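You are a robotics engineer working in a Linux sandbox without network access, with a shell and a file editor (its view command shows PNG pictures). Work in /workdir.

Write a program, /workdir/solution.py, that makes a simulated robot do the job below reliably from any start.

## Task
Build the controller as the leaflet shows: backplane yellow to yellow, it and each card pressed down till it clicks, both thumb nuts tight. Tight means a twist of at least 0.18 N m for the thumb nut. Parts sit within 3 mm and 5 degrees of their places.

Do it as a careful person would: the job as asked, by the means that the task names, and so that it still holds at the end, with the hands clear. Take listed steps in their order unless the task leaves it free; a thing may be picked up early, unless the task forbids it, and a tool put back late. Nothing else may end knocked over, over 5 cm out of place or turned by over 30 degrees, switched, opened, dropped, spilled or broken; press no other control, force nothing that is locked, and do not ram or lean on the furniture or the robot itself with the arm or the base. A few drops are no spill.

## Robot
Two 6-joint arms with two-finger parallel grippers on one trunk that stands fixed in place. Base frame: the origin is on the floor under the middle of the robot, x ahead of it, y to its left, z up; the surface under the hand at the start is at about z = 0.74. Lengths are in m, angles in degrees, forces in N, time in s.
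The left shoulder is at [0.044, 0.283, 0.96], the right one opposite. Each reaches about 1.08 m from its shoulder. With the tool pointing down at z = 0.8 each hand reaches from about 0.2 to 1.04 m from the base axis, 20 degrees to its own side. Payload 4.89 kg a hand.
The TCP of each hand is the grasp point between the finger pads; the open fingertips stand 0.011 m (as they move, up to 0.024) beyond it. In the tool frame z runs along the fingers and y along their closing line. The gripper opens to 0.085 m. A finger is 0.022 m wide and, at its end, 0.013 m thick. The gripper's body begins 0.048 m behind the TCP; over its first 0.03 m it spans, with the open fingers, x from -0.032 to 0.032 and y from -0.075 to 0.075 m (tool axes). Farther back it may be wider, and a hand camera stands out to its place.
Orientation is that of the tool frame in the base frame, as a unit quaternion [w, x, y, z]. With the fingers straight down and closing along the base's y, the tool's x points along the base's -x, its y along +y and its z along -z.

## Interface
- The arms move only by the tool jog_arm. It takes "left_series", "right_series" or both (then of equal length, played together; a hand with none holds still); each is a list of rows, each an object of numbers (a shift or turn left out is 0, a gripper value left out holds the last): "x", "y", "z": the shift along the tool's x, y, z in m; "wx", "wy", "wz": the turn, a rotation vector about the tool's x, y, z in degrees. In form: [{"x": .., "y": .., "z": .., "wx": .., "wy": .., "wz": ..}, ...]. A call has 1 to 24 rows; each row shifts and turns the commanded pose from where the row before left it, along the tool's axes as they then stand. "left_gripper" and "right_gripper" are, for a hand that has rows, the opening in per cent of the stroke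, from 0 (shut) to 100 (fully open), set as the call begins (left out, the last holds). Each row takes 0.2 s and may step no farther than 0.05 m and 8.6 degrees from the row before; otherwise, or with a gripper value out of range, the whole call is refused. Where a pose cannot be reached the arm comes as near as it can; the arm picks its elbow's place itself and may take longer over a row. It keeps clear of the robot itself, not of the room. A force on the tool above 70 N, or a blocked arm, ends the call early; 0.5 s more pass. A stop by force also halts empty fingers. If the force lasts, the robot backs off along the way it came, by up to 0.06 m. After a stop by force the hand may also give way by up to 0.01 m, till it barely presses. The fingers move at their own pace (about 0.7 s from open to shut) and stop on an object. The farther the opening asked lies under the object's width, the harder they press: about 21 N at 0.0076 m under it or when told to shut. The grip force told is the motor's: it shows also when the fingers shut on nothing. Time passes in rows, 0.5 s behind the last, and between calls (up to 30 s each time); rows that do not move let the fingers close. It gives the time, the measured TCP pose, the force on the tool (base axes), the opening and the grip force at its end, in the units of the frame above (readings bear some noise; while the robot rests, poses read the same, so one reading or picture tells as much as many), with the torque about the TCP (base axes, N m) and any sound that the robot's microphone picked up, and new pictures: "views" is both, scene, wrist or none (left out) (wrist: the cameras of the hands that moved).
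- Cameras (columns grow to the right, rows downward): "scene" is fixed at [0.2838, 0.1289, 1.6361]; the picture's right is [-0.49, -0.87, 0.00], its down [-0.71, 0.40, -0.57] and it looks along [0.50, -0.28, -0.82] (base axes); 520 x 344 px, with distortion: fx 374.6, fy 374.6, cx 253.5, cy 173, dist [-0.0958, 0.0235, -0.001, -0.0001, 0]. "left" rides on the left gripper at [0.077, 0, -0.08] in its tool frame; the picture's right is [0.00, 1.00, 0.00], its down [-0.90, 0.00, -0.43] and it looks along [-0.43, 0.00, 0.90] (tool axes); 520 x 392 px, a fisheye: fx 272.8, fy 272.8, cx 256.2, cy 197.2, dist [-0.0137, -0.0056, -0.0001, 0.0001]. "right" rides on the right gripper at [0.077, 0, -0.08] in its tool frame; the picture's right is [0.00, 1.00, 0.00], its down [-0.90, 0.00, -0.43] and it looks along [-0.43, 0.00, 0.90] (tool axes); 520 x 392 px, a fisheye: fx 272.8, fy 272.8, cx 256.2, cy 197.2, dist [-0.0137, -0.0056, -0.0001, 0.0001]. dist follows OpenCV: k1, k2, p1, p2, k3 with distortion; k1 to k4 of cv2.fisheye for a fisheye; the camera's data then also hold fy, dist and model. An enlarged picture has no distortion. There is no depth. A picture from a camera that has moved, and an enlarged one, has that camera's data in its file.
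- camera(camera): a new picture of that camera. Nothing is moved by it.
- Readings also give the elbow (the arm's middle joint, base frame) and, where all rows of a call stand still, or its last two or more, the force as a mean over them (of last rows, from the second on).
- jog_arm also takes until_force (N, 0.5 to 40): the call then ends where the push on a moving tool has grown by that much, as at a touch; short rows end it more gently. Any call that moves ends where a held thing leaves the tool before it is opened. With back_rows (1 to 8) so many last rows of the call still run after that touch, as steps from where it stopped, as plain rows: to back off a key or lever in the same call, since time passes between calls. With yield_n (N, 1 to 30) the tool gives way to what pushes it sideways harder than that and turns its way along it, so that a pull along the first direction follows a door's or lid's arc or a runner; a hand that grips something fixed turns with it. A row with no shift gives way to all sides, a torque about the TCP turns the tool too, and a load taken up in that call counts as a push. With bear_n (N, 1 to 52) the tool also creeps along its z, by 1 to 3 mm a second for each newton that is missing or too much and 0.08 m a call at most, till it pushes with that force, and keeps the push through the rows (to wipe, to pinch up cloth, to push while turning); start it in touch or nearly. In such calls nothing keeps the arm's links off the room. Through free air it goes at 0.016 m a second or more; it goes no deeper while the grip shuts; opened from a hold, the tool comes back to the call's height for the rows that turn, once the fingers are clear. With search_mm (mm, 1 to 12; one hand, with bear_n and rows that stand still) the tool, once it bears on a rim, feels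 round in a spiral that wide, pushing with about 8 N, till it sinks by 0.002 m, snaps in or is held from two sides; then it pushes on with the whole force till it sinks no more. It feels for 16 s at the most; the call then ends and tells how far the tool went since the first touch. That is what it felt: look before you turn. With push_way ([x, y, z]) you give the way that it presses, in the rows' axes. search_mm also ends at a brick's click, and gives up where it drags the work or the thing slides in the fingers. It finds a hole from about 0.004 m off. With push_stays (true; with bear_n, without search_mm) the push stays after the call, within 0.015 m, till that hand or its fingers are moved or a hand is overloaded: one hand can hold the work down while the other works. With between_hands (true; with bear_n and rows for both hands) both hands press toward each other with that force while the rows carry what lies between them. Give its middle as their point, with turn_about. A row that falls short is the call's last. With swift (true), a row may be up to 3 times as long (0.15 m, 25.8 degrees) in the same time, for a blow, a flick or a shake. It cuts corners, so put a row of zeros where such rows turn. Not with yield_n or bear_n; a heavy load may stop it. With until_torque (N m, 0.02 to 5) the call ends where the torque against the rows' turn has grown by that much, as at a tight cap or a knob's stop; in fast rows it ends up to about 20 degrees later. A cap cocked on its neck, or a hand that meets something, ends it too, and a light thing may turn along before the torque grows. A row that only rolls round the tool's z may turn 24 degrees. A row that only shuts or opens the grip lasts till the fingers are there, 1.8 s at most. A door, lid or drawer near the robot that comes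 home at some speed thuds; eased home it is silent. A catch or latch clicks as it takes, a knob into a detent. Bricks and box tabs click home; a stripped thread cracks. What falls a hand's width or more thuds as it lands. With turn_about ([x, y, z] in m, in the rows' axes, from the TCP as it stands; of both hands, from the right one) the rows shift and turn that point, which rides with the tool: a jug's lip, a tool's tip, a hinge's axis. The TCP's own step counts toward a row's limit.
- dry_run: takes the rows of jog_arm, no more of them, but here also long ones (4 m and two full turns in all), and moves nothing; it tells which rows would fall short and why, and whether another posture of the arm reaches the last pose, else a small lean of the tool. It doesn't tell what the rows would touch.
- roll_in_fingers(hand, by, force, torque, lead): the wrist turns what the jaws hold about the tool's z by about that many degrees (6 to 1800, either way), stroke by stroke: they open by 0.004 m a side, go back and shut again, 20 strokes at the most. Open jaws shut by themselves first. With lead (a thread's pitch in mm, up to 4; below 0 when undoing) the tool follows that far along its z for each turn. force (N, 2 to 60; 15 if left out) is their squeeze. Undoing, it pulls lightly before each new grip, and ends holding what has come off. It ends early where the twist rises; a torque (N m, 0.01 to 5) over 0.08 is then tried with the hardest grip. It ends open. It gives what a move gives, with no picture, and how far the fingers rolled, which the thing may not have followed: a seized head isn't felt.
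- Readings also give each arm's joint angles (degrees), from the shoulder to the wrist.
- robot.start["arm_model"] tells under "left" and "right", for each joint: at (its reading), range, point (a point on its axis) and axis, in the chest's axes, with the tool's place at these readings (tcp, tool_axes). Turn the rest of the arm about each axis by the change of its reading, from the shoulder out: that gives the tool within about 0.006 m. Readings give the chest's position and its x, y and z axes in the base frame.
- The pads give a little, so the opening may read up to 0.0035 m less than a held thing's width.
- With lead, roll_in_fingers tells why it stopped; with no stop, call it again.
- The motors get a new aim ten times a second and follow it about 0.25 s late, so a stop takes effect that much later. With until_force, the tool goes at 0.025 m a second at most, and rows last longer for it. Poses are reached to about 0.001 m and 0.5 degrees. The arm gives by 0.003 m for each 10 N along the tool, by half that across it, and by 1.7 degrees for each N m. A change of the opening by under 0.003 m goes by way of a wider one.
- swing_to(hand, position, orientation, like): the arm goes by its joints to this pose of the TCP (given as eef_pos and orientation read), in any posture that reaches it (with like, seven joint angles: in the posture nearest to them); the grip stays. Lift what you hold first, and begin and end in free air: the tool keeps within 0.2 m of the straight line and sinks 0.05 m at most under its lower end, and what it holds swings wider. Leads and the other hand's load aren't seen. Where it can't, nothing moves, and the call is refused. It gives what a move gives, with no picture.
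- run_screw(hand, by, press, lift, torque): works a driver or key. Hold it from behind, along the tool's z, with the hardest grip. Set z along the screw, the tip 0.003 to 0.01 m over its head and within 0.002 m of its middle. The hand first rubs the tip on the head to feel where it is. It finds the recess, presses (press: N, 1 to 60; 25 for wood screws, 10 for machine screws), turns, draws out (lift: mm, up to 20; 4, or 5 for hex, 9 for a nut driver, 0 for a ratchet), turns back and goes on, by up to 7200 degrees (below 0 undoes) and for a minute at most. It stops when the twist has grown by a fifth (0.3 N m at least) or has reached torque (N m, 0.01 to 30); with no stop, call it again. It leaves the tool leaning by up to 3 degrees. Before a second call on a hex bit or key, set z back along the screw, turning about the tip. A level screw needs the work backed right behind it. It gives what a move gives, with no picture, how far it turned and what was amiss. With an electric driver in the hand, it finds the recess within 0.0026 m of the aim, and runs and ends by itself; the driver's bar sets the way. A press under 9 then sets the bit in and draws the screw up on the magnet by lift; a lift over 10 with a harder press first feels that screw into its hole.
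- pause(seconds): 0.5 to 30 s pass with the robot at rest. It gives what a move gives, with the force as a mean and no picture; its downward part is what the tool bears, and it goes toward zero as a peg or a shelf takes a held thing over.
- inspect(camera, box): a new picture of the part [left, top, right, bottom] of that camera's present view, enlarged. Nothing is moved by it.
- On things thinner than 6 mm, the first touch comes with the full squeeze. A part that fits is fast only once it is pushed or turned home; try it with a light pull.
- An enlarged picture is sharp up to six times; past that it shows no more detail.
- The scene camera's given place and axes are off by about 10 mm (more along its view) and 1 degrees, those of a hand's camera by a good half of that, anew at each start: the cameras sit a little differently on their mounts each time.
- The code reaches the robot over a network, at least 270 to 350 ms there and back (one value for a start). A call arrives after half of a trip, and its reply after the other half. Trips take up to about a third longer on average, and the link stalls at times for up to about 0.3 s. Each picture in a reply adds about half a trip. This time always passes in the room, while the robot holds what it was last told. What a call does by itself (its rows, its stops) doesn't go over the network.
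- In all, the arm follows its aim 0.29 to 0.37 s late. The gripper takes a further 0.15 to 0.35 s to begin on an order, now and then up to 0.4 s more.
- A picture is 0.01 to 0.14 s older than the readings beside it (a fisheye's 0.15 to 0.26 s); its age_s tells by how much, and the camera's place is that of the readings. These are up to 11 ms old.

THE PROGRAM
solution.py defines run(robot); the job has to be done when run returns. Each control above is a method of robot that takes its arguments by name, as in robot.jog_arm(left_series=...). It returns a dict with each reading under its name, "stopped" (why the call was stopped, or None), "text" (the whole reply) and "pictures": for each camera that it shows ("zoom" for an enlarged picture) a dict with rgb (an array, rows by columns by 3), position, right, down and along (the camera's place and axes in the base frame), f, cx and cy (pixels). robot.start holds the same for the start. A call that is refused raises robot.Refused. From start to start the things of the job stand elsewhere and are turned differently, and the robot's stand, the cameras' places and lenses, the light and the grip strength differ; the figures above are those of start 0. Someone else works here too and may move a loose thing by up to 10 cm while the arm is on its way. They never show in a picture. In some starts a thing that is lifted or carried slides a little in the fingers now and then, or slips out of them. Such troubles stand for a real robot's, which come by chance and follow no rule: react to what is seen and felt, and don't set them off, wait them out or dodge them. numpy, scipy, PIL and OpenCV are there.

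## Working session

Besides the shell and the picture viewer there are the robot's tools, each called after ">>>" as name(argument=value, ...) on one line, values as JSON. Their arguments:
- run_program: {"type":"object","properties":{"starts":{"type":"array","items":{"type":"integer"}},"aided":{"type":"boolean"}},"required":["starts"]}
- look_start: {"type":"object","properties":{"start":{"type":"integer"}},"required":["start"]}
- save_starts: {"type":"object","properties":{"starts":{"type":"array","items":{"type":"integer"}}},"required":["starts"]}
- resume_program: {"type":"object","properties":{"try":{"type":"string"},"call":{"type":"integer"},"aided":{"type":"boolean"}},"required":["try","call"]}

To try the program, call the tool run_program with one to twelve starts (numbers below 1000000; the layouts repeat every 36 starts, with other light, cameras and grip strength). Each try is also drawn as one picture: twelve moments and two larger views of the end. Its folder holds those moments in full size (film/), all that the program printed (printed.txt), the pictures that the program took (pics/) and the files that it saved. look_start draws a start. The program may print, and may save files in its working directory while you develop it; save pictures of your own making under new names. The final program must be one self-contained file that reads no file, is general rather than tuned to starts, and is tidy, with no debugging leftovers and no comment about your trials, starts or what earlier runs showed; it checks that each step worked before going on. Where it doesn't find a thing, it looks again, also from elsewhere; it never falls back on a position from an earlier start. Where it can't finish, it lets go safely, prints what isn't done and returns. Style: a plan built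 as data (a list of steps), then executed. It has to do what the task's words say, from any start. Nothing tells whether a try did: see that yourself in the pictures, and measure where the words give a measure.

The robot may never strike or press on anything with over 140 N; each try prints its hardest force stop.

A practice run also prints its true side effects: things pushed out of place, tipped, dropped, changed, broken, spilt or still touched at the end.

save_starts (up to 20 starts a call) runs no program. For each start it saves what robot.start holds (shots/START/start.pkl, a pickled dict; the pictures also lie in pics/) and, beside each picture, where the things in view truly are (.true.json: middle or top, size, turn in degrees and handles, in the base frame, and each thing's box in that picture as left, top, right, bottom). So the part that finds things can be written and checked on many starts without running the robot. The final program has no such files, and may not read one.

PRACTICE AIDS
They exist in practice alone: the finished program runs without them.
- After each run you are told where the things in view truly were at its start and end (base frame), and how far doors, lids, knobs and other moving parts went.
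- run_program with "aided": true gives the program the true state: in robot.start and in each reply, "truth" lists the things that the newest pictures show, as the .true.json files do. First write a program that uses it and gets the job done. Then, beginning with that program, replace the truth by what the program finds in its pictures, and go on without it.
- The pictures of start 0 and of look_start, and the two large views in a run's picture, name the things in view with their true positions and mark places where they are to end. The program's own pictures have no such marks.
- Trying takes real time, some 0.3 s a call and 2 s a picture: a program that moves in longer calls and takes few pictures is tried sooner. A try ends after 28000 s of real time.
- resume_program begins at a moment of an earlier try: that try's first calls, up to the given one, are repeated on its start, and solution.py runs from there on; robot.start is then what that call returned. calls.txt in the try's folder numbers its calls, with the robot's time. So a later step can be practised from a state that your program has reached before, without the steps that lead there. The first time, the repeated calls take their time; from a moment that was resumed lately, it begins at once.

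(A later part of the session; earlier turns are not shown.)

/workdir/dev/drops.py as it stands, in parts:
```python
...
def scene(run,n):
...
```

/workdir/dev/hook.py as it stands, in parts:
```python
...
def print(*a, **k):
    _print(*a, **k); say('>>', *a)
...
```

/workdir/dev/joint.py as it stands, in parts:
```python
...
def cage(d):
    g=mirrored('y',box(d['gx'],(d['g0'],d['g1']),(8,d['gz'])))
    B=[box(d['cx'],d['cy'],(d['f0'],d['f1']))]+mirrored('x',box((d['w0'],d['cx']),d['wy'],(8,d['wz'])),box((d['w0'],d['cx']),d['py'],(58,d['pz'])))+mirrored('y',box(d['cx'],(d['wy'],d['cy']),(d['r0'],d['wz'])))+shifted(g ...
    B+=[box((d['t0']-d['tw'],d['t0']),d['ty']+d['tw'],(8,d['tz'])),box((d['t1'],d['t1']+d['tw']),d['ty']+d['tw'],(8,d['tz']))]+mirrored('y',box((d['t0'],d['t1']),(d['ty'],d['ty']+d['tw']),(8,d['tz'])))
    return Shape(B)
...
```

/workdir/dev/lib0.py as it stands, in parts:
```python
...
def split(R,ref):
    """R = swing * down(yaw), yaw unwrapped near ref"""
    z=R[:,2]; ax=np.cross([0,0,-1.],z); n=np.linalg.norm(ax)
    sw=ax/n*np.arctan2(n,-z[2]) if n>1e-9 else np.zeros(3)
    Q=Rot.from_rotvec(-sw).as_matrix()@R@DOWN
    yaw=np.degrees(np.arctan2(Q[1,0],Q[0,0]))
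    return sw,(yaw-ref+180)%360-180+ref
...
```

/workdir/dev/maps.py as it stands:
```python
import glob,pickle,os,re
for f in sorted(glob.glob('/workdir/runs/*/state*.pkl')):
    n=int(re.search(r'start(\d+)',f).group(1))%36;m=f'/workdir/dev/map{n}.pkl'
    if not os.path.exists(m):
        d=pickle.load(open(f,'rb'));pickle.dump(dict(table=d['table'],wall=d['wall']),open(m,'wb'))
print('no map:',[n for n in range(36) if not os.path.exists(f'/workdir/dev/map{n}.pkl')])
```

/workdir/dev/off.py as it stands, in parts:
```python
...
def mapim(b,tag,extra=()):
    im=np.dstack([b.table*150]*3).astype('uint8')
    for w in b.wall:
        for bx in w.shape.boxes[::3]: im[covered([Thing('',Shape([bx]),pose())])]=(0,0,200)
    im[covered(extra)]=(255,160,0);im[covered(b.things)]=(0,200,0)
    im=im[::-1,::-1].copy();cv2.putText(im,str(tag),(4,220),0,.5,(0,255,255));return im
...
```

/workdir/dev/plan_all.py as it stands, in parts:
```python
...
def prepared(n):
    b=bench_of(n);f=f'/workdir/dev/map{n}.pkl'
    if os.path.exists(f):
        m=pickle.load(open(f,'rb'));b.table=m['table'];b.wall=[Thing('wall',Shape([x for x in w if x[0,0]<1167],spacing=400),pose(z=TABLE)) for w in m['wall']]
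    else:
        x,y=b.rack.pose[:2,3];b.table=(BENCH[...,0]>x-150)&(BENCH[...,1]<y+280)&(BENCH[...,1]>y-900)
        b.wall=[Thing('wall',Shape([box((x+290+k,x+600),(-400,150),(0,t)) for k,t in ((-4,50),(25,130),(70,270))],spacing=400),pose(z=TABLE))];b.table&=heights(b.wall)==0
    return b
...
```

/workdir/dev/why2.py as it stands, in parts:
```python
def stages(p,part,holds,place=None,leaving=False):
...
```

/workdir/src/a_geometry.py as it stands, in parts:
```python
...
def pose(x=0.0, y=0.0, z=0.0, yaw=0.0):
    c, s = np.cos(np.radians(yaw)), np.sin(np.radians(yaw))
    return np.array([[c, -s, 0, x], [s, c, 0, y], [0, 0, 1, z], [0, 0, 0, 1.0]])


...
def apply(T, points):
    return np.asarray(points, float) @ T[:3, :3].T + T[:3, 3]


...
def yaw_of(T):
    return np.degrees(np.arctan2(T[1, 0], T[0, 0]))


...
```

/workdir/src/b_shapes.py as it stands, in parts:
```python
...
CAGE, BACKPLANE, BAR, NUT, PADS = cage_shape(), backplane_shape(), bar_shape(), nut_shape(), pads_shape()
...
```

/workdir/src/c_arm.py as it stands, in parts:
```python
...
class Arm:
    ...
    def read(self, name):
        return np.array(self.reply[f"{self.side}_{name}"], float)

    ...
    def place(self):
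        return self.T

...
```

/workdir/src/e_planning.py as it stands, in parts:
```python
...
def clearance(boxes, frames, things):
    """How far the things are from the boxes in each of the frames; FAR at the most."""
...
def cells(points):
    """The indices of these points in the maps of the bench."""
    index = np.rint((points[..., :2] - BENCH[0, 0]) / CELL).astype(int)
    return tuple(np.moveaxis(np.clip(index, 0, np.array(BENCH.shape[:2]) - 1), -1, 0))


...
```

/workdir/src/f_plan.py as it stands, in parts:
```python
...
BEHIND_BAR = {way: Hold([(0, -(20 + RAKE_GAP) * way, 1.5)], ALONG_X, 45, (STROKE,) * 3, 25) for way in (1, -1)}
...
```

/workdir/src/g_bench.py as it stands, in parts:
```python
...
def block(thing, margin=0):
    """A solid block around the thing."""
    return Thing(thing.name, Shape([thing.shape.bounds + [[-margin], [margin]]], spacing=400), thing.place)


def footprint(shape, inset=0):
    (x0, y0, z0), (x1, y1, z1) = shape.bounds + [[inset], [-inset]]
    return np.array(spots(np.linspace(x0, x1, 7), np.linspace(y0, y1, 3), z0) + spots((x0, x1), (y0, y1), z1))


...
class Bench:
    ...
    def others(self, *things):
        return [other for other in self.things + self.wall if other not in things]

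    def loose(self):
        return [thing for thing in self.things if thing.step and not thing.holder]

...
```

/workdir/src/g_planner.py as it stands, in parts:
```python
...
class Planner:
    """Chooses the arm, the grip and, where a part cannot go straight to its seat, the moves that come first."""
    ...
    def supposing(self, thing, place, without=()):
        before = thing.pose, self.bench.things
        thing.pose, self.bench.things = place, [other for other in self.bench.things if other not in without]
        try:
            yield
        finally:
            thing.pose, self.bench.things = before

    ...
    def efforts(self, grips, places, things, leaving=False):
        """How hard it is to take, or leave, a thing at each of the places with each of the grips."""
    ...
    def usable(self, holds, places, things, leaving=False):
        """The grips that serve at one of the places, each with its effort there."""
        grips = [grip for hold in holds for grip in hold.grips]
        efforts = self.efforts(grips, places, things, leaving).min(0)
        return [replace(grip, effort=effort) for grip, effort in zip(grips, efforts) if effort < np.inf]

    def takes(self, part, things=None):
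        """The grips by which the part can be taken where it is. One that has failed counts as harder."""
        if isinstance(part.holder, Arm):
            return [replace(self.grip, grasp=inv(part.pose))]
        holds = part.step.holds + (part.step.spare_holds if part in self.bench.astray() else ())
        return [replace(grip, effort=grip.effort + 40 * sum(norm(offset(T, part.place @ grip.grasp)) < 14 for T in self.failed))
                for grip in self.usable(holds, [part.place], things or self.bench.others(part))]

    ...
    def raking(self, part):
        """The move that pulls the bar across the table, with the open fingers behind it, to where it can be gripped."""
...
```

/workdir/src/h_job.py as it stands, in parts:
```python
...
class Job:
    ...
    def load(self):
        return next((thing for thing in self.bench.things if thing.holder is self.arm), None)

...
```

```bash
cd /workdir; export OMP_NUM_THREADS=1; python3 dev/maps.py; (timeout 550 python3 dev/plan_all.py "range(0,36,2)" > /tmp/pa0.txt 2>&1 &) ; timeout 550 python3 dev/plan_all.py "range(1,36,2)" > /tmp/pa1.txt 2>&1; sleep 20; cat /tmp/pa0.txt /tmp/pa1.txt | sort -n
```

```text
no map: [34, 35]
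0 [lay nut l25 [-190. -161.]] [lay nut l5 [-49. 210.]] r r r20 r r l l r r r r l 11s
1 [lay nut l5 [-71. 147.]] [lay nut l25 [-313.  -20.]] r l l r r5 l15 r15 r r r25 l r 11s
2 [lay bar r [  21. -442.]] [drag cage r [-120.  -80.] turn 50] [lay nut l15 [  15. -241.]] [lay nut l10 [-158. -102.]] r r30 l25 r15 l20 l20 l20 r5 r10 r r r 118s
3 [drag cage r [-20.   0.] turn 0] [lay nut l5 [-219.    8.]] [lay nut l [-209. -170.]] r r5 r10 r r r5 r r r r r r 12s
4 [lay nut r15 [-130.  -58.]] [lay nut r25 [ -97. -159.]] r r r10 r r r r r r r r r 9s
5 [lay nut l [-297.   30.]] r l l r r l r5 r r r r r 7s
6 r r r r r r r r r r r r 4s
7 [drag cage r [-60.   0.] turn 0] r l l5 r r l20 r15 r r l15 r r 9s
8 [lay bar r [ 148. -360.]] [drag cage r [-100.  -40.] turn 0] [lay nut l [ -99. -341.]] r r r20 r r r10 r5 r r r r r 19s
9 [rake bar r10 [-27.  -7.]] [lay bar r [ -71. -383.]] [lay nut l [-86. -28.]] r r5 r10 r r r5 r5 r5 r10 r r r 12s
11 [lay nut l [-197.   31.]] r r l r r r r r r r r r 8s
```

```bash
cd /workdir; export OMP_NUM_THREADS=1; cat dev/why.py dev/why2.py; cat > /tmp/m.py <<'E'
exec(open('/workdir/dev/plan_all.py').read().split("if __name__")[0])
ims=[]
for n in (2,10,13,14,18,20,30,34,35):
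    b=prepared(n);ims.append(cv2.resize(mapim(b,n),None,fx=1.0,fy=1.0))
    print(n,[(t.name,t.place[:2,3].round(),round(yaw_of(t.place))) for t in b.things if not t.holder])
cv2.imwrite('/workdir/v/maps.png',np.vstack([np.hstack(ims[i:i+3]) for i in (0,3,6)]))
E
python3 /tmp/m.py
```

```text
exec(open('/workdir/dev/plan_all.py').read().split("if __name__")[0])
for n in eval(sys.argv[1]):
    b=prepared(n);p=Planner(b);p.caution=int(sys.argv[2]);t0=time.time()
    row=[]
    for part in b.parts:
        tk={g.side[0] for g in p.takes(part)};st={g.side[0] for g in p.seating(part,part.step.holds,b.seats(part))}
        row.append(f"{part.name.split()[0][:4]}:{''.join(sorted(tk)) or '-'}/{''.join(sorted(st)) or '-'}{'' if p.route(part) else '*'}"+(('+rake' if p.raking(part) else '+NORAKE') if part.shape is BAR and not tk else ''))
    print(n,' '.join(row),'drag',len(p.usable([BY_RAIL],[b.cage.pose],b.others(b.cage))),'bar',b.parts[9].pose[:2,3],round(yaw_of(b.parts[9].pose)),f'{time.time()-t0:.1f}s')
    if len(sys.argv)>3:
        c=b.cage.pose
        for dx in range(-140,1,20):
            line=''
            for dy in range(120,-181,-20):
                P=pose(dx,dy)@c;fixed=[t for t in b.others(b.cage,*b.loose()) if t.holder is not b.cage]
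                if clearance(block(b.cage).shape.boxes,pose(dx,dy)@c,fixed)<5: line+='  ####  ';continue
                with p.supposing(b.cage,P,without=b.loose()):
                    s=''.join(str(k) if k<10 else 'n' for k,part in enumerate(b.parts) if not (p.route(part) if part.holder else p.seating(part,part.step.holds,b.seats(part))))
                edge='' if b.table[cells(apply(P,footprint(CAGE,25)))].all() else '~'
                line+=f"{edge+(s or '.'):^8}"[:8]
            print(f'{dx:5}',line)
def stages(p,part,holds,place=None,leaving=False):
    b=p.bench;place=part.place if place is None else place
    for side in SIDES:
        rows=[]
        for hold in holds:
            G=np.array([g.grasp for g in hold.grips if g.side==side]);T=place@G;o=hold.release if leaving else hold.opening
            ok=(strain(side,T,0)<np.inf)&(strain(side,raised(T,hold.rise),0)<np.inf)
            f,h=finger_boxes(hold.width,o),hand_boxes(o)
            for t in T[ok]:
                worst=min([(float(clearance(f,t,[BENCH_TOP]))+.6,'f-table')]+[(float(clearance(f,t,[x]))-1,'f-'+x.name) for x in b.others(part)]+[(float(clearance(h,t,[x]))-3,'h-'+x.name) for x in b.others(part)+[BENCH_TOP]]+[(float(clearance(JOINT[None],placed(wrist_points(side,t)),[x]).min())-8,'j-'+x.name) for x in b.others(part)+[BENCH_TOP]])
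                rows.append((round(worst[0]),worst[1],round(180-tilt_of(t)),round(lean_and_yaw(side,t)[3])))
        print('  ',side,len(rows),sorted(rows,reverse=True)[:5])
2 [('cage', array([ 923., -123.]), 163), ('card rack', array([840., 199.]), -90), ('stand', array([ 960., -330.]), -90), ('backplane', array([ 850., -498.]), -86), ('retaining bar', array([729., -56.]), 91), ('thumb nut', array([753., 265.]), 88), ('thumb nut', array([944.,  54.]), -31)]
10 [('cage', array([ 842., -106.]), -90), ('card rack', array([840., 149.]), -90), ('stand', array([ 960., -380.]), -90), ('backplane', array([ 849., -522.]), 9), ('retaining bar', array([1028., -199.]), -68), ('thumb nut', array([733., 171.]), -70), ('thumb nut', array([966., 165.]), -54)]
13 [('cage', array([ 789., -138.]), -76), ('card rack', array([790., 149.]), -90), ('stand', array([ 910., -380.]), -90), ('backplane', array([ 821., -518.]), -162), ('retaining bar', array([960., -74.]), -90), ('thumb nut', array([642.,  -6.]), 134), ('thumb nut', array([668.,  62.]), -113)]
14 [('cage', array([ 821., -241.]), -76), ('card rack', array([790.,  49.]), -90), ('stand', array([ 910., -480.]), -90), ('backplane', array([ 733., -515.]), 14), ('retaining bar', array([1010., -252.]), 98), ('thumb nut', array([675., 154.]), 146), ('thumb nut', array([ 683., -187.]), 79)]
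18 [('cage', array([ 769., -129.]), 87), ('card rack', array([790., 199.]), -90), ('stand', array([ 910., -330.]), -90), ('backplane', array([ 802., -490.]), 179), ('retaining bar', array([915.,  68.]), 88), ('thumb nut', array([841., 365.]), -169), ('thumb nut', array([1044.,  209.]), -26)]
20 [('cage', array([ 841., -151.]), -90), ('card rack', array([840.,  99.]), -90), ('stand', array([ 960., -430.]), -90), ('backplane', array([ 771., -474.]), 97), ('retaining bar', array([1005.,  -98.]), -72), ('thumb nut', array([ 748., -167.]), 85), ('thumb nut', array([743., -25.]), 54)]
30 [('cage', array([ 888., -207.]), -99), ('card rack', array([840.,  49.]), -90), ('stand', array([ 960., -480.]), -90), ('backplane', array([ 804., -495.]), -89), ('retaining bar', array([1051., -219.]), 97), ('thumb nut', array([ 759., -171.]), 112), ('thumb nut', array([1053.,   53.]), 26)]
34 [('cage', array([ 868., -298.]), -96), ('card rack', array([840.,  -1.]), -90), ('stand', array([ 960., -530.]), -90), ('backplane', array([ 798., -561.]), -109), ('retaining bar', array([1015., -224.]), -93), ('thumb nut', array([ 732., -170.]), 113), ('thumb nut', array([950.,  35.]), -64)]
35 [('cage', array([ 799., -206.]), -173), ('card rack', array([790.,  99.]), -90), ('stand', array([ 910., -430.]), -90), ('backplane', array([ 739., -465.]), 153), ('retaining bar', array([ 996., -199.]), 93), ('thumb nut', array([907., 253.]), -16), ('thumb nut', array([731., -93.]), -72)]
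```

View /workdir/v/maps.png

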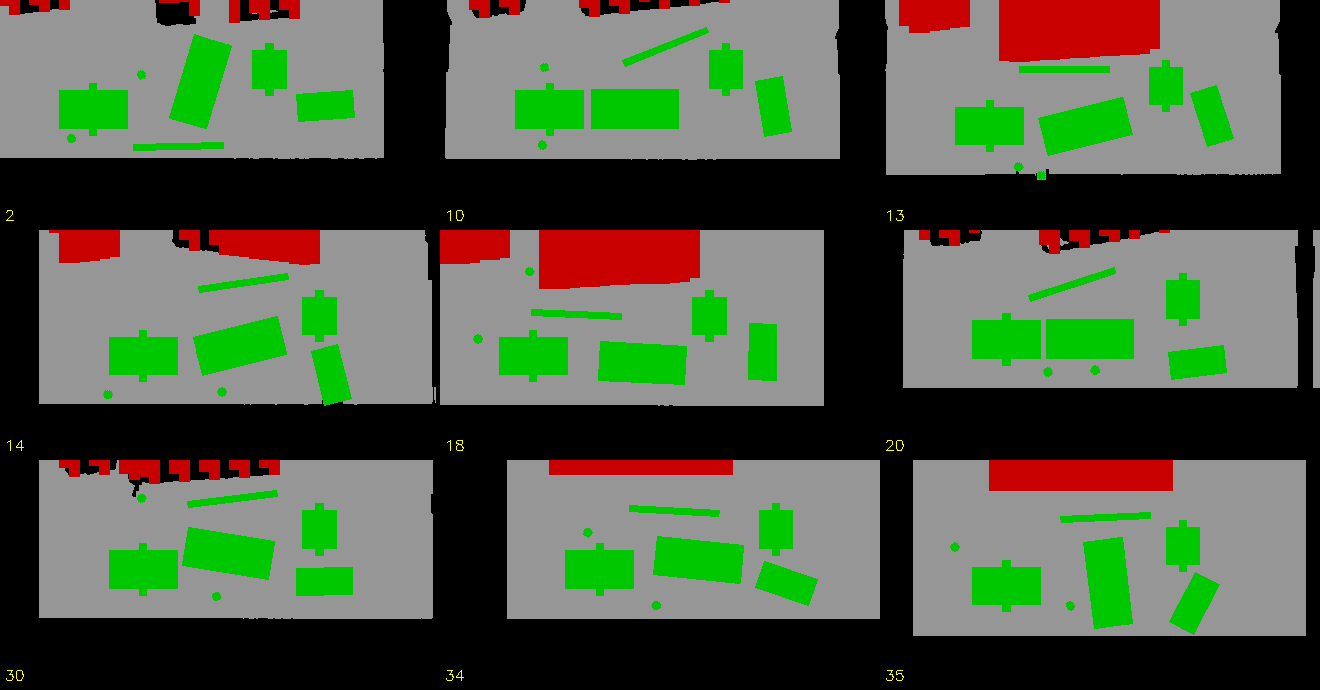

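```bash
cd /workdir; export OMP_NUM_THREADS=1; sed -i 's/p.usable(\[BY_RAIL\]/p.usable(BY_RAIL/' dev/why.py; (python3 dev/why.py "[10,13,14,18,20,30,34,35]" 4 > /tmp/w4.txt &); python3 dev/why.py "[10,13,14,18,20,30,34,35]" 0; sleep 3; cat /tmp/w4.txt; ls -la dev/map*.pkl | awk '{print $6,$7,$8,$9}' | tr '\n' ';'
```

```text
10 back:r/lr red:lr/lr blue:l/lr whit:lr/lr gree:lr/lr gree:lr/lr yell:lr/lr air:r/lr fan:r/lr reta:-/lr*+NORAKE thum:lr/lr thum:l/r* drag 250 bar [1028. -199.] -68 2.0s
13 back:r/lr red:lr/lr blue:lr/lr whit:lr/lr gree:lr/lr gree:lr/lr yell:lr/lr air:r/r fan:r/r reta:-/lr*+NORAKE thum:lr/lr thum:lr/r drag 283 bar [960. -74.] -90 2.5s
14 back:r/r red:lr/lr blue:lr/lr whit:lr/lr gree:lr/r gree:lr/r yell:lr/r air:r/r fan:r/r reta:-/lr*+NORAKE thum:lr/r thum:lr/r drag 227 bar [1010. -252.] 98 2.6s
18 back:r/lr red:lr/lr blue:l/lr whit:lr/lr gree:lr/lr gree:lr/lr yell:lr/lr air:r/lr fan:r/lr reta:l/lr thum:l/r* thum:-/lr* drag 371 bar [915.  68.] 88 1.9s
20 back:r/lr red:lr/lr blue:lr/lr whit:lr/lr gree:lr/lr gree:lr/lr yell:lr/lr air:r/r fan:r/r reta:-/lr*+NORAKE thum:lr/r thum:lr/r drag 242 bar [1005.  -98.] -72 1.6s
30 back:r/r red:lr/lr blue:lr/lr whit:lr/lr gree:lr/lr gree:lr/r yell:lr/r air:r/r fan:r/r reta:-/r*+NORAKE thum:lr/-* thum:-/r* drag 194 bar [1051. -219.] 97 1.8s
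34 back:r/r red:lr/lr blue:lr/r whit:lr/r gree:lr/r gree:lr/r yell:lr/r air:r/r fan:r/r reta:-/r*+NORAKE thum:lr/r thum:-/r* drag 220 bar [1015. -224.] -93 2.1s
35 back:r/r red:lr/r blue:lr/r whit:lr/lr gree:lr/lr gree:lr/lr yell:lr/lr air:r/lr fan:r/lr reta:-/lr*+NORAKE thum:l/r* thum:lr/lr drag 179 bar [ 996. -199.] 93 2.4s
10 back:r/lr red:lr/lr blue:l/lr whit:lr/lr gree:lr/lr gree:lr/lr yell:lr/lr air:r/lr fan:r/lr reta:-/lr*+NORAKE thum:lr/l thum:l/r* drag 246 bar [1028. -199.] -68 1.8s
13 back:r/lr red:lr/lr blue:lr/lr whit:lr/lr gree:lr/lr gree:lr/lr yell:lr/lr air:r/r fan:r/r reta:-/lr*+NORAKE thum:lr/lr thum:lr/r drag 278 bar [960. -74.] -90 2.4s
14 back:r/r red:lr/lr blue:lr/lr whit:lr/lr gree:lr/r gree:lr/r yell:lr/r air:r/r fan:r/r reta:-/lr*+NORAKE thum:lr/r thum:lr/r drag 224 bar [1010. -252.] 98 2.3s
18 back:r/lr red:lr/lr blue:l/lr whit:lr/lr gree:lr/lr gree:lr/lr yell:lr/lr air:r/lr fan:r/lr reta:l/lr thum:l/r* thum:-/lr* drag 363 bar [915.  68.] 88 1.6s
20 back:r/lr red:lr/lr blue:lr/lr whit:lr/lr gree:lr/lr gree:lr/lr yell:lr/lr air:r/r fan:r/r reta:-/lr*+NORAKE thum:lr/r thum:lr/r drag 238 bar [1005.  -98.] -72 1.8s
30 back:r/r red:lr/lr blue:lr/lr whit:lr/lr gree:lr/r gree:lr/r yell:lr/r air:r/r fan:r/r reta:-/r*+NORAKE thum:lr/-* thum:-/r* drag 191 bar [1051. -219.] 97 1.9s
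34 back:r/r red:lr/r blue:lr/r whit:lr/r gree:lr/r gree:lr/r yell:lr/r air:r/r fan:r/r reta:-/r*+NORAKE thum:lr/r thum:-/r* drag 219 bar [1015. -224.] -93 1.8s
35 back:r/r red:lr/r blue:lr/r whit:lr/lr gree:lr/lr gree:lr/lr yell:lr/lr air:r/lr fan:r/lr reta:-/lr*+NORAKE thum:l/r* thum:lr/lr drag 179 bar [ 996. -199.] 93 1.9s
Dec 21 12:07 dev/map0.pkl;Dec 21 12:07 dev/map1.pkl;Dec 21 08:27 dev/map10.pkl;Dec 21 12:07 dev/map11.pkl;Dec 21 08:27 dev/map12.pkl;Dec 21 12:07 dev/map13.pkl;Dec 21 12:07 dev/map14.pkl;Dec 21 15:28 dev/map15.pkl;Dec 21 12:07 dev/map16.pkl;Dec 21 15:28 dev/map17.pkl;Dec 21 08:27 dev/map18.pkl;Dec 21 15:28 dev/map19.pkl;Dec 21 08:27 dev/map2.pkl;Dec 21 08:27 dev/map20.pkl;Dec 21 08:27 dev/map21.pkl;Dec 21 15:28 dev/map22.pkl;Dec 21 08:27 dev/map23.pkl;Dec 21 15:28 dev/map24.pkl;Dec 21 15:28 dev/map25.pkl;Dec 21 15:28 dev/map26.pkl;Dec 21 15:28 dev/map27.pkl;Dec 21 08:27 dev/map28.pkl;Dec 21 15:28 dev/map29.pkl;Dec 21 08:27 dev/map3.pkl;Dec 21 08:27 dev/map30.pkl;Dec 21 15:28 dev/map31.pkl;Dec 21 15:28 dev/map32.pkl;Dec 21 15:28 dev/map33.pkl;Dec 21 08:27 dev/map4.pkl;Dec 21 08:27 dev/map5.pkl;Dec 21 12:07 dev/map6.pkl;Dec 21 08:27 dev/map7.pkl;Dec 21 08:27 dev/map8.pkl;Dec 21 08:27 dev/map9.pkl;
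```

```bash
cd /workdir; export OMP_NUM_THREADS=1; cat > /tmp/m.py <<'E'
exec(open('/workdir/dev/plan_all.py').read().split("if __name__")[0])
exec(open('/workdir/dev/why2.py').read())
for n in (10,13,14,20,30,34,35):
    b=prepared(n);p=Planner(b);bar=b.parts[9];print(n,bar.pose[:2,3])
    for way,h in BEHIND_BAR.items():
        print(' way',way,'usable',len(p.usable([h],[bar.pose],b.others(bar))));
        if (bar.pose[:3,1]*way)[0]<0: stages(p,bar,[h])
    holds=[g for h in bar.step.holds for g in h.grips]
    way=1 if bar.pose[0,1]<0 else -1
    for far in range(0,200,20):
        T=bar.pose@pose(y=way*far)
        print('   ',far,T[:2,3].round(),round(float(clearance(BAR.boxes,T,b.others(bar)))),np.round(p.efforts(holds,[T],b.others(bar)).min()),np.round(p.efforts(holds,[T],[]).min()),end=';')
    print()
E
python3 /tmp/m.py
```

```text
10 [1028. -199.]
 way 1 usable 0
 way -1 usable 0
   right 8 [(-8, 'h-cage', 30, 22), (-8, 'h-cage', 30, -158), (-25, 'j-cage', 35, 22), (-25, 'j-cage', 35, -158), (-44, 'j-cage', 45, 22)]
   left 0 []
    0 [1028. -199.] 30 inf inf;    20 [1009. -206.] 30 inf inf;    40 [ 991. -214.] 11 inf inf;    60 [ 972. -221.] -4 inf inf;    80 [ 954. -229.] -5 25.0 20.0;    100 [ 935. -236.] -6 20.0 15.0;    120 [ 917. -244.] -6 16.0 12.0;    140 [ 898. -251.] -6 16.0 12.0;    160 [ 880. -259.] -6 26.0 12.0;    180 [ 861. -266.] -6 20.0 12.0;
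13 [960. -74.]
 way 1 usable 3
 way -1 usable 0
   right 12 [(-12, 'h-wall', 20, 0), (-12, 'f-wall', 30, 0), (-12, 'f-wall', 25, 0), (-14, 'h-wall', 30, 180), (-22, 'h-wall', 25, 180)]
   left 0 []
    0 [960. -74.] 14 inf 37.0;    20 [940. -74.] 30 inf 28.0;    40 [920. -74.] 30 22.0 22.0;    60 [900. -74.] 24 23.0 17.0;    80 [880. -74.] 4 37.0 12.0;    100 [860. -74.] -6 inf 12.0;    120 [840. -74.] -6 inf 12.0;    140 [820. -74.] -6 inf 12.0;    160 [800. -74.] -6 inf 12.0;    180 [780. -74.] -6 inf 12.0;
14 [1010. -252.]
 way 1 usable 2
   right 6 [(2, 'f-table', 25, 8), (2, 'f-table', 20, 8), (-8, 'j-cage', 30, 8), (-23, 'j-cage', 45, 8), (-27, 'j-cage', 35, 8)]
   left 0 []
 way -1 usable 2
    0 [1010. -252.] 29 inf inf;    20 [ 990. -255.] 30 inf inf;    40 [ 970. -258.] 30 inf inf;    60 [ 951. -260.] 30 19.0 19.0;    80 [ 931. -263.] 25 inf 14.0;    100 [ 911. -266.] 5 inf 12.0;    120 [ 891. -269.] -6 inf 12.0;    140 [ 871. -271.] -6 inf 12.0;    160 [ 852. -274.] -6 inf 12.0;    180 [ 832. -277.] -6 inf 12.0;
20 [1005.  -98.]
 way 1 usable 0
 way -1 usable 0
   right 4 [(-22, 'h-cage', 30, 18), (-27, 'h-cage', 35, 18), (-46, 'j-cage', 40, 18), (-51, 'j-cage', 45, 18)]
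   left 0 []
    0 [1005.  -98.] 30 inf inf;    20 [ 986. -104.] 30 inf inf;    40 [ 967. -110.] 21 inf inf;    60 [ 948. -117.] 2 inf 44.0;    80 [ 929. -123.] -6 inf 35.0;    100 [ 910. -129.] -6 inf 17.0;    120 [ 891. -135.] -6 inf 12.0;    140 [ 872. -141.] -6 inf 12.0;    160 [ 853. -147.] -6 inf 12.0;    180 [ 834. -154.] -6 inf 12.0;
30 [1051. -219.]
 way 1 usable 0
   right 3 [(-28, 'h-cage', 35, 7), (-44, 'j-cage', 40, 7), (-48, 'j-cage', 45, 7)]
   left 0 []
 way -1 usable 0
    0 [1051. -219.] 30 inf inf;    20 [1031. -221.] 30 inf inf;    40 [1011. -224.] 21 inf inf;    60 [ 991. -226.] 1 inf inf;    80 [ 972. -229.] -6 inf inf;    100 [ 952. -231.] -6 inf 20.0;    120 [ 932. -234.] -6 inf 15.0;    140 [ 912. -236.] -6 inf 12.0;    160 [ 892. -238.] -6 inf 12.0;    180 [ 872. -241.] -6 inf 12.0;
34 [1015. -224.]
 way 1 usable 1
 way -1 usable 0
   right 5 [(-22, 'h-cage', 25, -3), (-29, 'h-cage', 30, -3), (-32, 'h-cage', 45, -3), (-36, 'h-cage', 35, -3), (-37, 'h-cage', 40, -3)]
   left 0 []
    0 [1015. -224.] 30 inf inf;    20 [ 995. -223.] 30 inf inf;    40 [ 975. -222.] 29 inf 29.0;    60 [ 955. -221.] 9 inf 20.0;    80 [ 935. -220.] -6 inf 15.0;    100 [ 915. -219.] -6 inf 12.0;    120 [ 895. -218.] -6 inf 12.0;    140 [ 875. -217.] -6 inf 12.0;    160 [ 855. -216.] -6 inf 12.0;    180 [ 835. -215.] -6 inf 12.0;
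35 [ 996. -199.]
 way 1 usable 0
   right 6 [(-27, 'h-cage', 30, 3), (-27, 'h-cage', 25, 3), (-27, 'h-cage', 20, 3), (-29, 'h-cage', 35, 3), (-34, 'h-cage', 40, 3)]
   left 0 []
 way -1 usable 0
    0 [ 996. -199.] 30 inf inf;    20 [ 976. -200.] 30 inf inf;    40 [ 956. -201.] 14 inf 22.0;    60 [ 936. -202.] -6 inf 17.0;    80 [ 916. -203.] -6 inf 12.0;    100 [ 896. -204.] -6 inf 12.0;    120 [ 876. -205.] -6 inf 12.0;    140 [ 856. -206.] -6 inf 12.0;    160 [ 836. -207.] -6 inf 12.0;    180 [ 816. -208.] -6 inf 12.0;
```

```bash
cd /workdir; ls shots/13/pics shots/10/pics; ls runs | grep -E "start(10|13|14|20|30|34|35|18|2)$"; python3 - <<'E'
import json,glob
for n in (13,):
    for f in glob.glob(f'/workdir/shots/{n}/pics/*scene.true.json'):
        for t in json.load(open(f))['things']: print(t['name'],t.get('centre'),t.get('size'),t.get('yaw'),t.get('tilt'))
E
```

```text
shots/10/pics:
000_left.json
000_left.png
000_left.true.json
000_right.json
000_right.png
000_right.true.json
000_scene.json
000_scene.png
000_scene.true.json

shots/13/pics:
000_left.json
000_left.png
000_left.true.json
000_right.json
000_right.png
000_right.true.json
000_scene.json
000_scene.png
000_scene.true.json
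020_start2
025_start13
025_start14
026_start14
card cage [0.789, -0.138, 0.799] [0.26, 0.116, 0.118] -76.0 0
fan cassette [0.91, -0.405, 0.792] [0.018, 0.1, 0.094] -90.0 0
air filter [0.91, -0.355, 0.792] [0.008, 0.1, 0.094] -90.0 0
retaining bar [0.96, -0.074, 0.745] [0.27, 0.018, 0.01] -90.0 0
backplane [0.821, -0.518, 0.746] [0.168, 0.082, 0.012] -162.0 0
red plug-in card [0.79, 0.129, 0.788] [0.018, 0.1, 0.087] -90.0 1
blue plug-in card [0.79, 0.234, 0.788] [0.012, 0.1, 0.087] -90.0 1
white plug-in card [0.79, 0.064, 0.788] [0.012, 0.1, 0.087] -90.0 1
green plug-in card [0.79, 0.2, 0.788] [0.012, 0.1, 0.087] -90.0 1
green plug-in card [0.79, 0.098, 0.788] [0.012, 0.1, 0.087] -90.0 1
yellow plug-in card [0.79, 0.164, 0.788] [0.017, 0.1, 0.087] -90.0 1
thumb nut [0.668, 0.062, 0.747] [0.027, 0.027, 0.014] -113.0 0
thumb nut [0.642, -0.006, 0.747] [0.027, 0.027, 0.014] 134.0 0
```

```bash
cd /workdir; ls runs/025_start13 runs/025_start13/pics | head -40; grep -E "==|>>" runs/025_start13/log.txt | head -30 | cut -c1-170; grep -E "==|>>" runs/026_start14/log.txt | head -8 | cut -c1-170;  cat dev/see.py
```

```text
runs/025_start13:
calls.txt
film
film.png
log.txt
pics
printed.txt
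solution.py
state014.pkl
state040.pkl
state077.pkl
state111.pkl
state147.pkl
state186.pkl
state221.pkl
state261.pkl
state302.pkl
view000.pkl
view001.pkl
view002.pkl
view003.pkl
view004.pkl
view005.pkl
view006.pkl
view007.pkl
view008.pkl
view009.pkl
view010.pkl
view011.pkl
view012.pkl
view013.pkl
view014.pkl
view015.pkl
view016.pkl
view017.pkl
view018.pkl
view019.pkl
view020.pkl
view021.pkl
view022.pkl
[14 23s v5] == carry backplane right lean 0 from [ 822. -519.] to [ 783. -111.]
[40 115s v9] == carry red card left lean 0 from [790. 133.] to [765. -42.]
[77 207s v15] == carry blue card left lean 0 from [788. 234.] to [773. -71.]
[111 290s v21] == carry white card right lean 5 from [791.  62.] to [778. -96.]
[147 363s v27] == carry green card left lean 10 from [791. 199.] to [ 785. -124.]
[186 454s v33] == carry green card right lean 5 from [788. 100.] to [ 789. -151.]
[221 528s v39] == carry yellow card right lean 15 from [787. 163.] to [ 798. -178.]
[261 611s v45] == carry air filter right lean 0 from [ 910. -356.] to [ 811. -237.]
[302 695s v50] == carry fan cassette right lean 0 from [ 908. -407.] to [ 808. -212.]
[331 759s v54] >> the retaining bar is out of reach; trying again
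[332 791s v54] >> the retaining bar is out of reach; trying again
[333 823s v54] >> the retaining bar is out of reach; trying again
[334 855s v54] >> the retaining bar is out of reach; trying again
[335 886s v54] >> the retaining bar is out of reach; trying again
[336 918s v54] >> the retaining bar is out of reach; trying again
[338 953s v54] >> Not done: retaining bar, thumb nut, thumb nut
exec(open('/workdir/dev/off.py').read())
# see.py out cols scale overlay run:n,n,n ...   (overlay 2: state of the NEXT view, i.e. after the fit)
ims=[]
for a in sys.argv[5:]:
    run,ns=a.split(':')
    for n in ns.split(','):
        b,v=getview(run,int(n));im=draw(v,b.things if sys.argv[4]=='1' else [],b.things,float(sys.argv[3]))
        cv2.putText(im,f'{run} v{n}',(4,14),0,.45,(0,255,255));ims.append(im)
mont(ims,f'/workdir/v/{sys.argv[1]}.png',int(sys.argv[2]))grep: runs/026_start14/log.txt: No such file or directory
```

```bash
cd /workdir; python3 - <<'E'
import cv2,pickle,numpy as np
a=cv2.imread('shots/13/pics/000_scene.png');ims=[cv2.resize(a[30:230,100:400],None,fx=2.2,fy=2.2,interpolation=cv2.INTER_CUBIC)]
for n in (4,):
    d=pickle.load(open(f'runs/025_start13/view{n:03}.pkl','rb'));i=d['pic']['rgb'][:,:,::-1];ims.append(cv2.resize(i,(int(440*520/392),440)))
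cv2.imwrite('v/a.png',np.hstack(ims))
E
```

```text
(no output)
```

View /workdir/v/a.png

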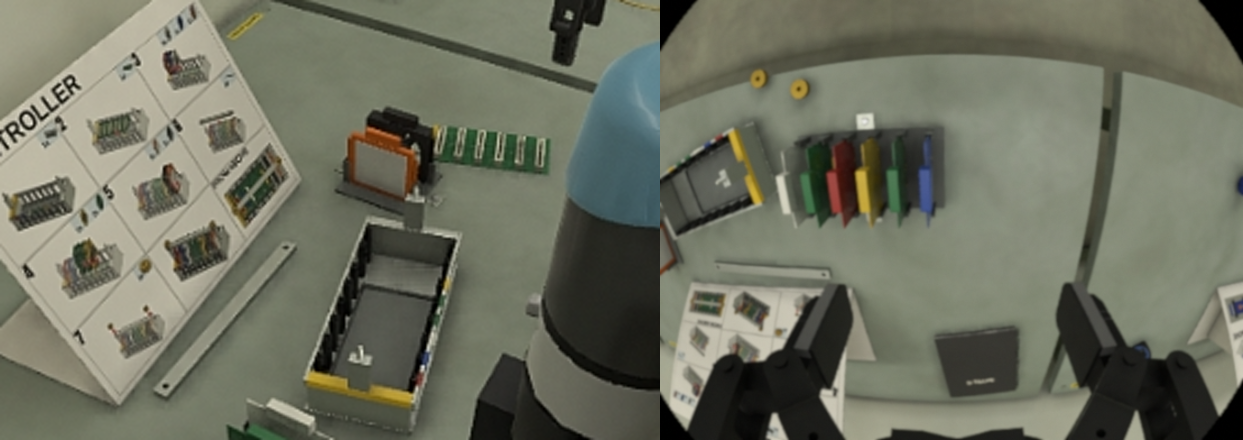

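```bash
cd /workdir; export OMP_NUM_THREADS=1; cat > /tmp/m.py <<'E'
exec(open('/workdir/dev/plan_all.py').read().split("if __name__")[0])
for n in eval(sys.argv[1]):
    b=prepared(n);p=Planner(b);bar=b.parts[9];c=b.cage.pose;print(n,bar.pose[:2,3])
    fixed=[t for t in b.others(b.cage,*b.loose()) if t.holder is not b.cage]
    for dx in range(-140,1,20):
        line=''
        for dy in range(40,-121,-40):
            P=pose(dx,dy)@c
            if clearance(block(b.cage).shape.boxes,P,fixed)<5: line+='  ####  ';continue
            with p.supposing(b.cage,P,without=b.parts[10:]):
                t0=time.time();s='T' if p.takes(bar) else 'R' if p.raking(bar) else 'u' if any(p.usable([h],[bar.pose],b.others(bar)) for h in BEHIND_BAR.values()) else '-'
            edge='' if b.table[cells(apply(P,footprint(CAGE,-10)))].all() else '~' if b.table[cells(apply(P,footprint(CAGE,25)))].all() else '~~'
            line+=f"{edge+s+' %.1f'%(time.time()-t0):^8}"[:8]
        print(f'{dx:5}',line)
E
python3 /tmp/m.py "[10,14,20,30]" > /tmp/a.txt & python3 /tmp/m.py "[34,35]"; wait; cat /tmp/a.txt
```

```text
34 [1015. -224.]
 -140 ~~R 0.6 ~~R 0.5 ~~R 0.7 ~~R 0.7 ~~R 0.6 
 -120  ~R 0.5  ~R 0.5  ~R 0.5  ~R 0.5  ~R 0.5 
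 -100  ~R 0.5  ~R 0.5  ~R 0.5  ~R 0.6  ~R 0.6 
  -80  R 0.5   R 0.4   R 0.4   R 0.5   R 0.5  
  -60  u 0.4   u 0.4   u 0.4   R 0.4   R 0.7  
  -40  u 0.5   u 0.4   u 0.4   R 0.4   R 0.5  
  -20  u 0.2   u 0.2   - 0.1   R 0.4    ####  
    0  u 0.2   u 0.2   - 0.1    ####    ####  
35 [ 996. -199.]
 -140 ~~R 0.5 ~~R 0.5 ~~R 0.7 ~~R 0.6 ~~R 0.9 
 -120 ~~R 0.5 ~~R 0.5 ~~R 0.7 ~~R 0.6 ~~R 0.7 
 -100 ~~R 0.6 ~~R 0.4 ~~R 0.4 ~~R 0.5 ~~R 0.5 
  -80 ~~R 0.5 ~~u 0.6 ~~u 0.5 ~~R 0.4 ~~R 0.6 
  -60 ~~u 0.7 ~~u 0.5 ~~u 0.4 ~~R 0.4 ~~R 0.6 
  -40  ~u 0.6  ~- 0.2  ~- 0.1  ~R 0.6  ~R 0.4 
  -20  ~u 0.3  ~- 0.2  ~- 0.2  ~u 0.2   ####  
    0  - 0.1   - 0.1   - 0.1   - 0.2    ####  
10 [1028. -199.]
 -140 ~~u 0.5 ~~u 0.6 ~~u 0.6 ~~u 0.5 ~~u 0.5 
 -120   ####  ~~u 0.5 ~~u 0.5 ~~u 0.5 ~~u 0.6 
 -100   ####   ~u 0.6  ~u 0.6  ~u 0.6  ~u 0.5 
  -80   ####   u 0.4   u 0.4   u 0.5   u 0.6  
  -60   ####   u 0.6   u 0.5   u 0.5   u 0.4  
  -40   ####   u 0.2   u 0.2   u 0.2   u 0.2  
  -20   ####   u 0.2   u 0.2   u 0.2   u 0.2  
    0   ####   - 0.1   - 0.1   - 0.1    ####  
14 [1010. -252.]
 -140 ~~R 0.5 ~~R 0.5 ~~R 0.5 ~~R 0.6 ~~R 0.6 
 -120 ~~R 0.9 ~~R 0.6 ~~R 0.5 ~~R 0.5 ~~R 0.6 
 -100  ~R 0.5  ~R 0.6  ~R 0.8  ~R 1.4  ~R 0.8 
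  -80  ~R 0.5  ~R 0.5  ~R 0.9  ~R 0.6   ####  
  -60  R 0.5   R 0.6   R 0.4   R 0.5    ####  
  -40  u 0.6   u 0.6   u 0.8    ####    ####  
  -20  u 0.6   u 0.5   u 0.5    ####    ####  
    0  u 0.4   u 0.5   u 0.4    ####    ####  
20 [1005.  -98.]
 -140 ~~u 0.6 ~~u 0.5 ~~u 0.6 ~~R 0.6 ~~u 0.6 
 -120 ~~u 0.8 ~~u 0.6 ~~u 0.8 ~~u 0.6 ~~u 0.6 
 -100   ####   ~u 0.6  ~u 0.6  ~u 0.6  ~u 0.6 
  -80   ####   ~u 0.5  ~u 0.5  ~u 0.7  ~u 0.8 
  -60   ####   u 0.3   u 0.6   u 0.2   u 0.2  
  -40   ####   - 0.2   - 0.2   - 0.2   u 0.2  
  -20   ####   - 0.2   - 0.2   - 0.2   - 0.2  
    0   ####   - 0.1   - 0.1   - 0.1   - 0.1  
30 [1051. -219.]
 -140   ####   ~u 0.3  ~u 0.3  ~u 0.2  ~u 0.4 
 -120   ####   ~u 0.2  ~u 0.2  ~u 0.2  ~u 0.2 
 -100   ####   u 0.2   u 0.2   u 0.2   u 0.1  
  -80   ####   u 0.1   u 0.2   u 0.2   u 0.2  
  -60   ####   - 0.1   - 0.1   - 0.1   - 0.2  
  -40   ####   - 0.2   - 0.1   - 0.1    ####  
  -20   ####   - 0.2   - 0.1   - 0.1    ####  
    0   ####   - 0.1   - 0.1   - 0.1    ####  
```

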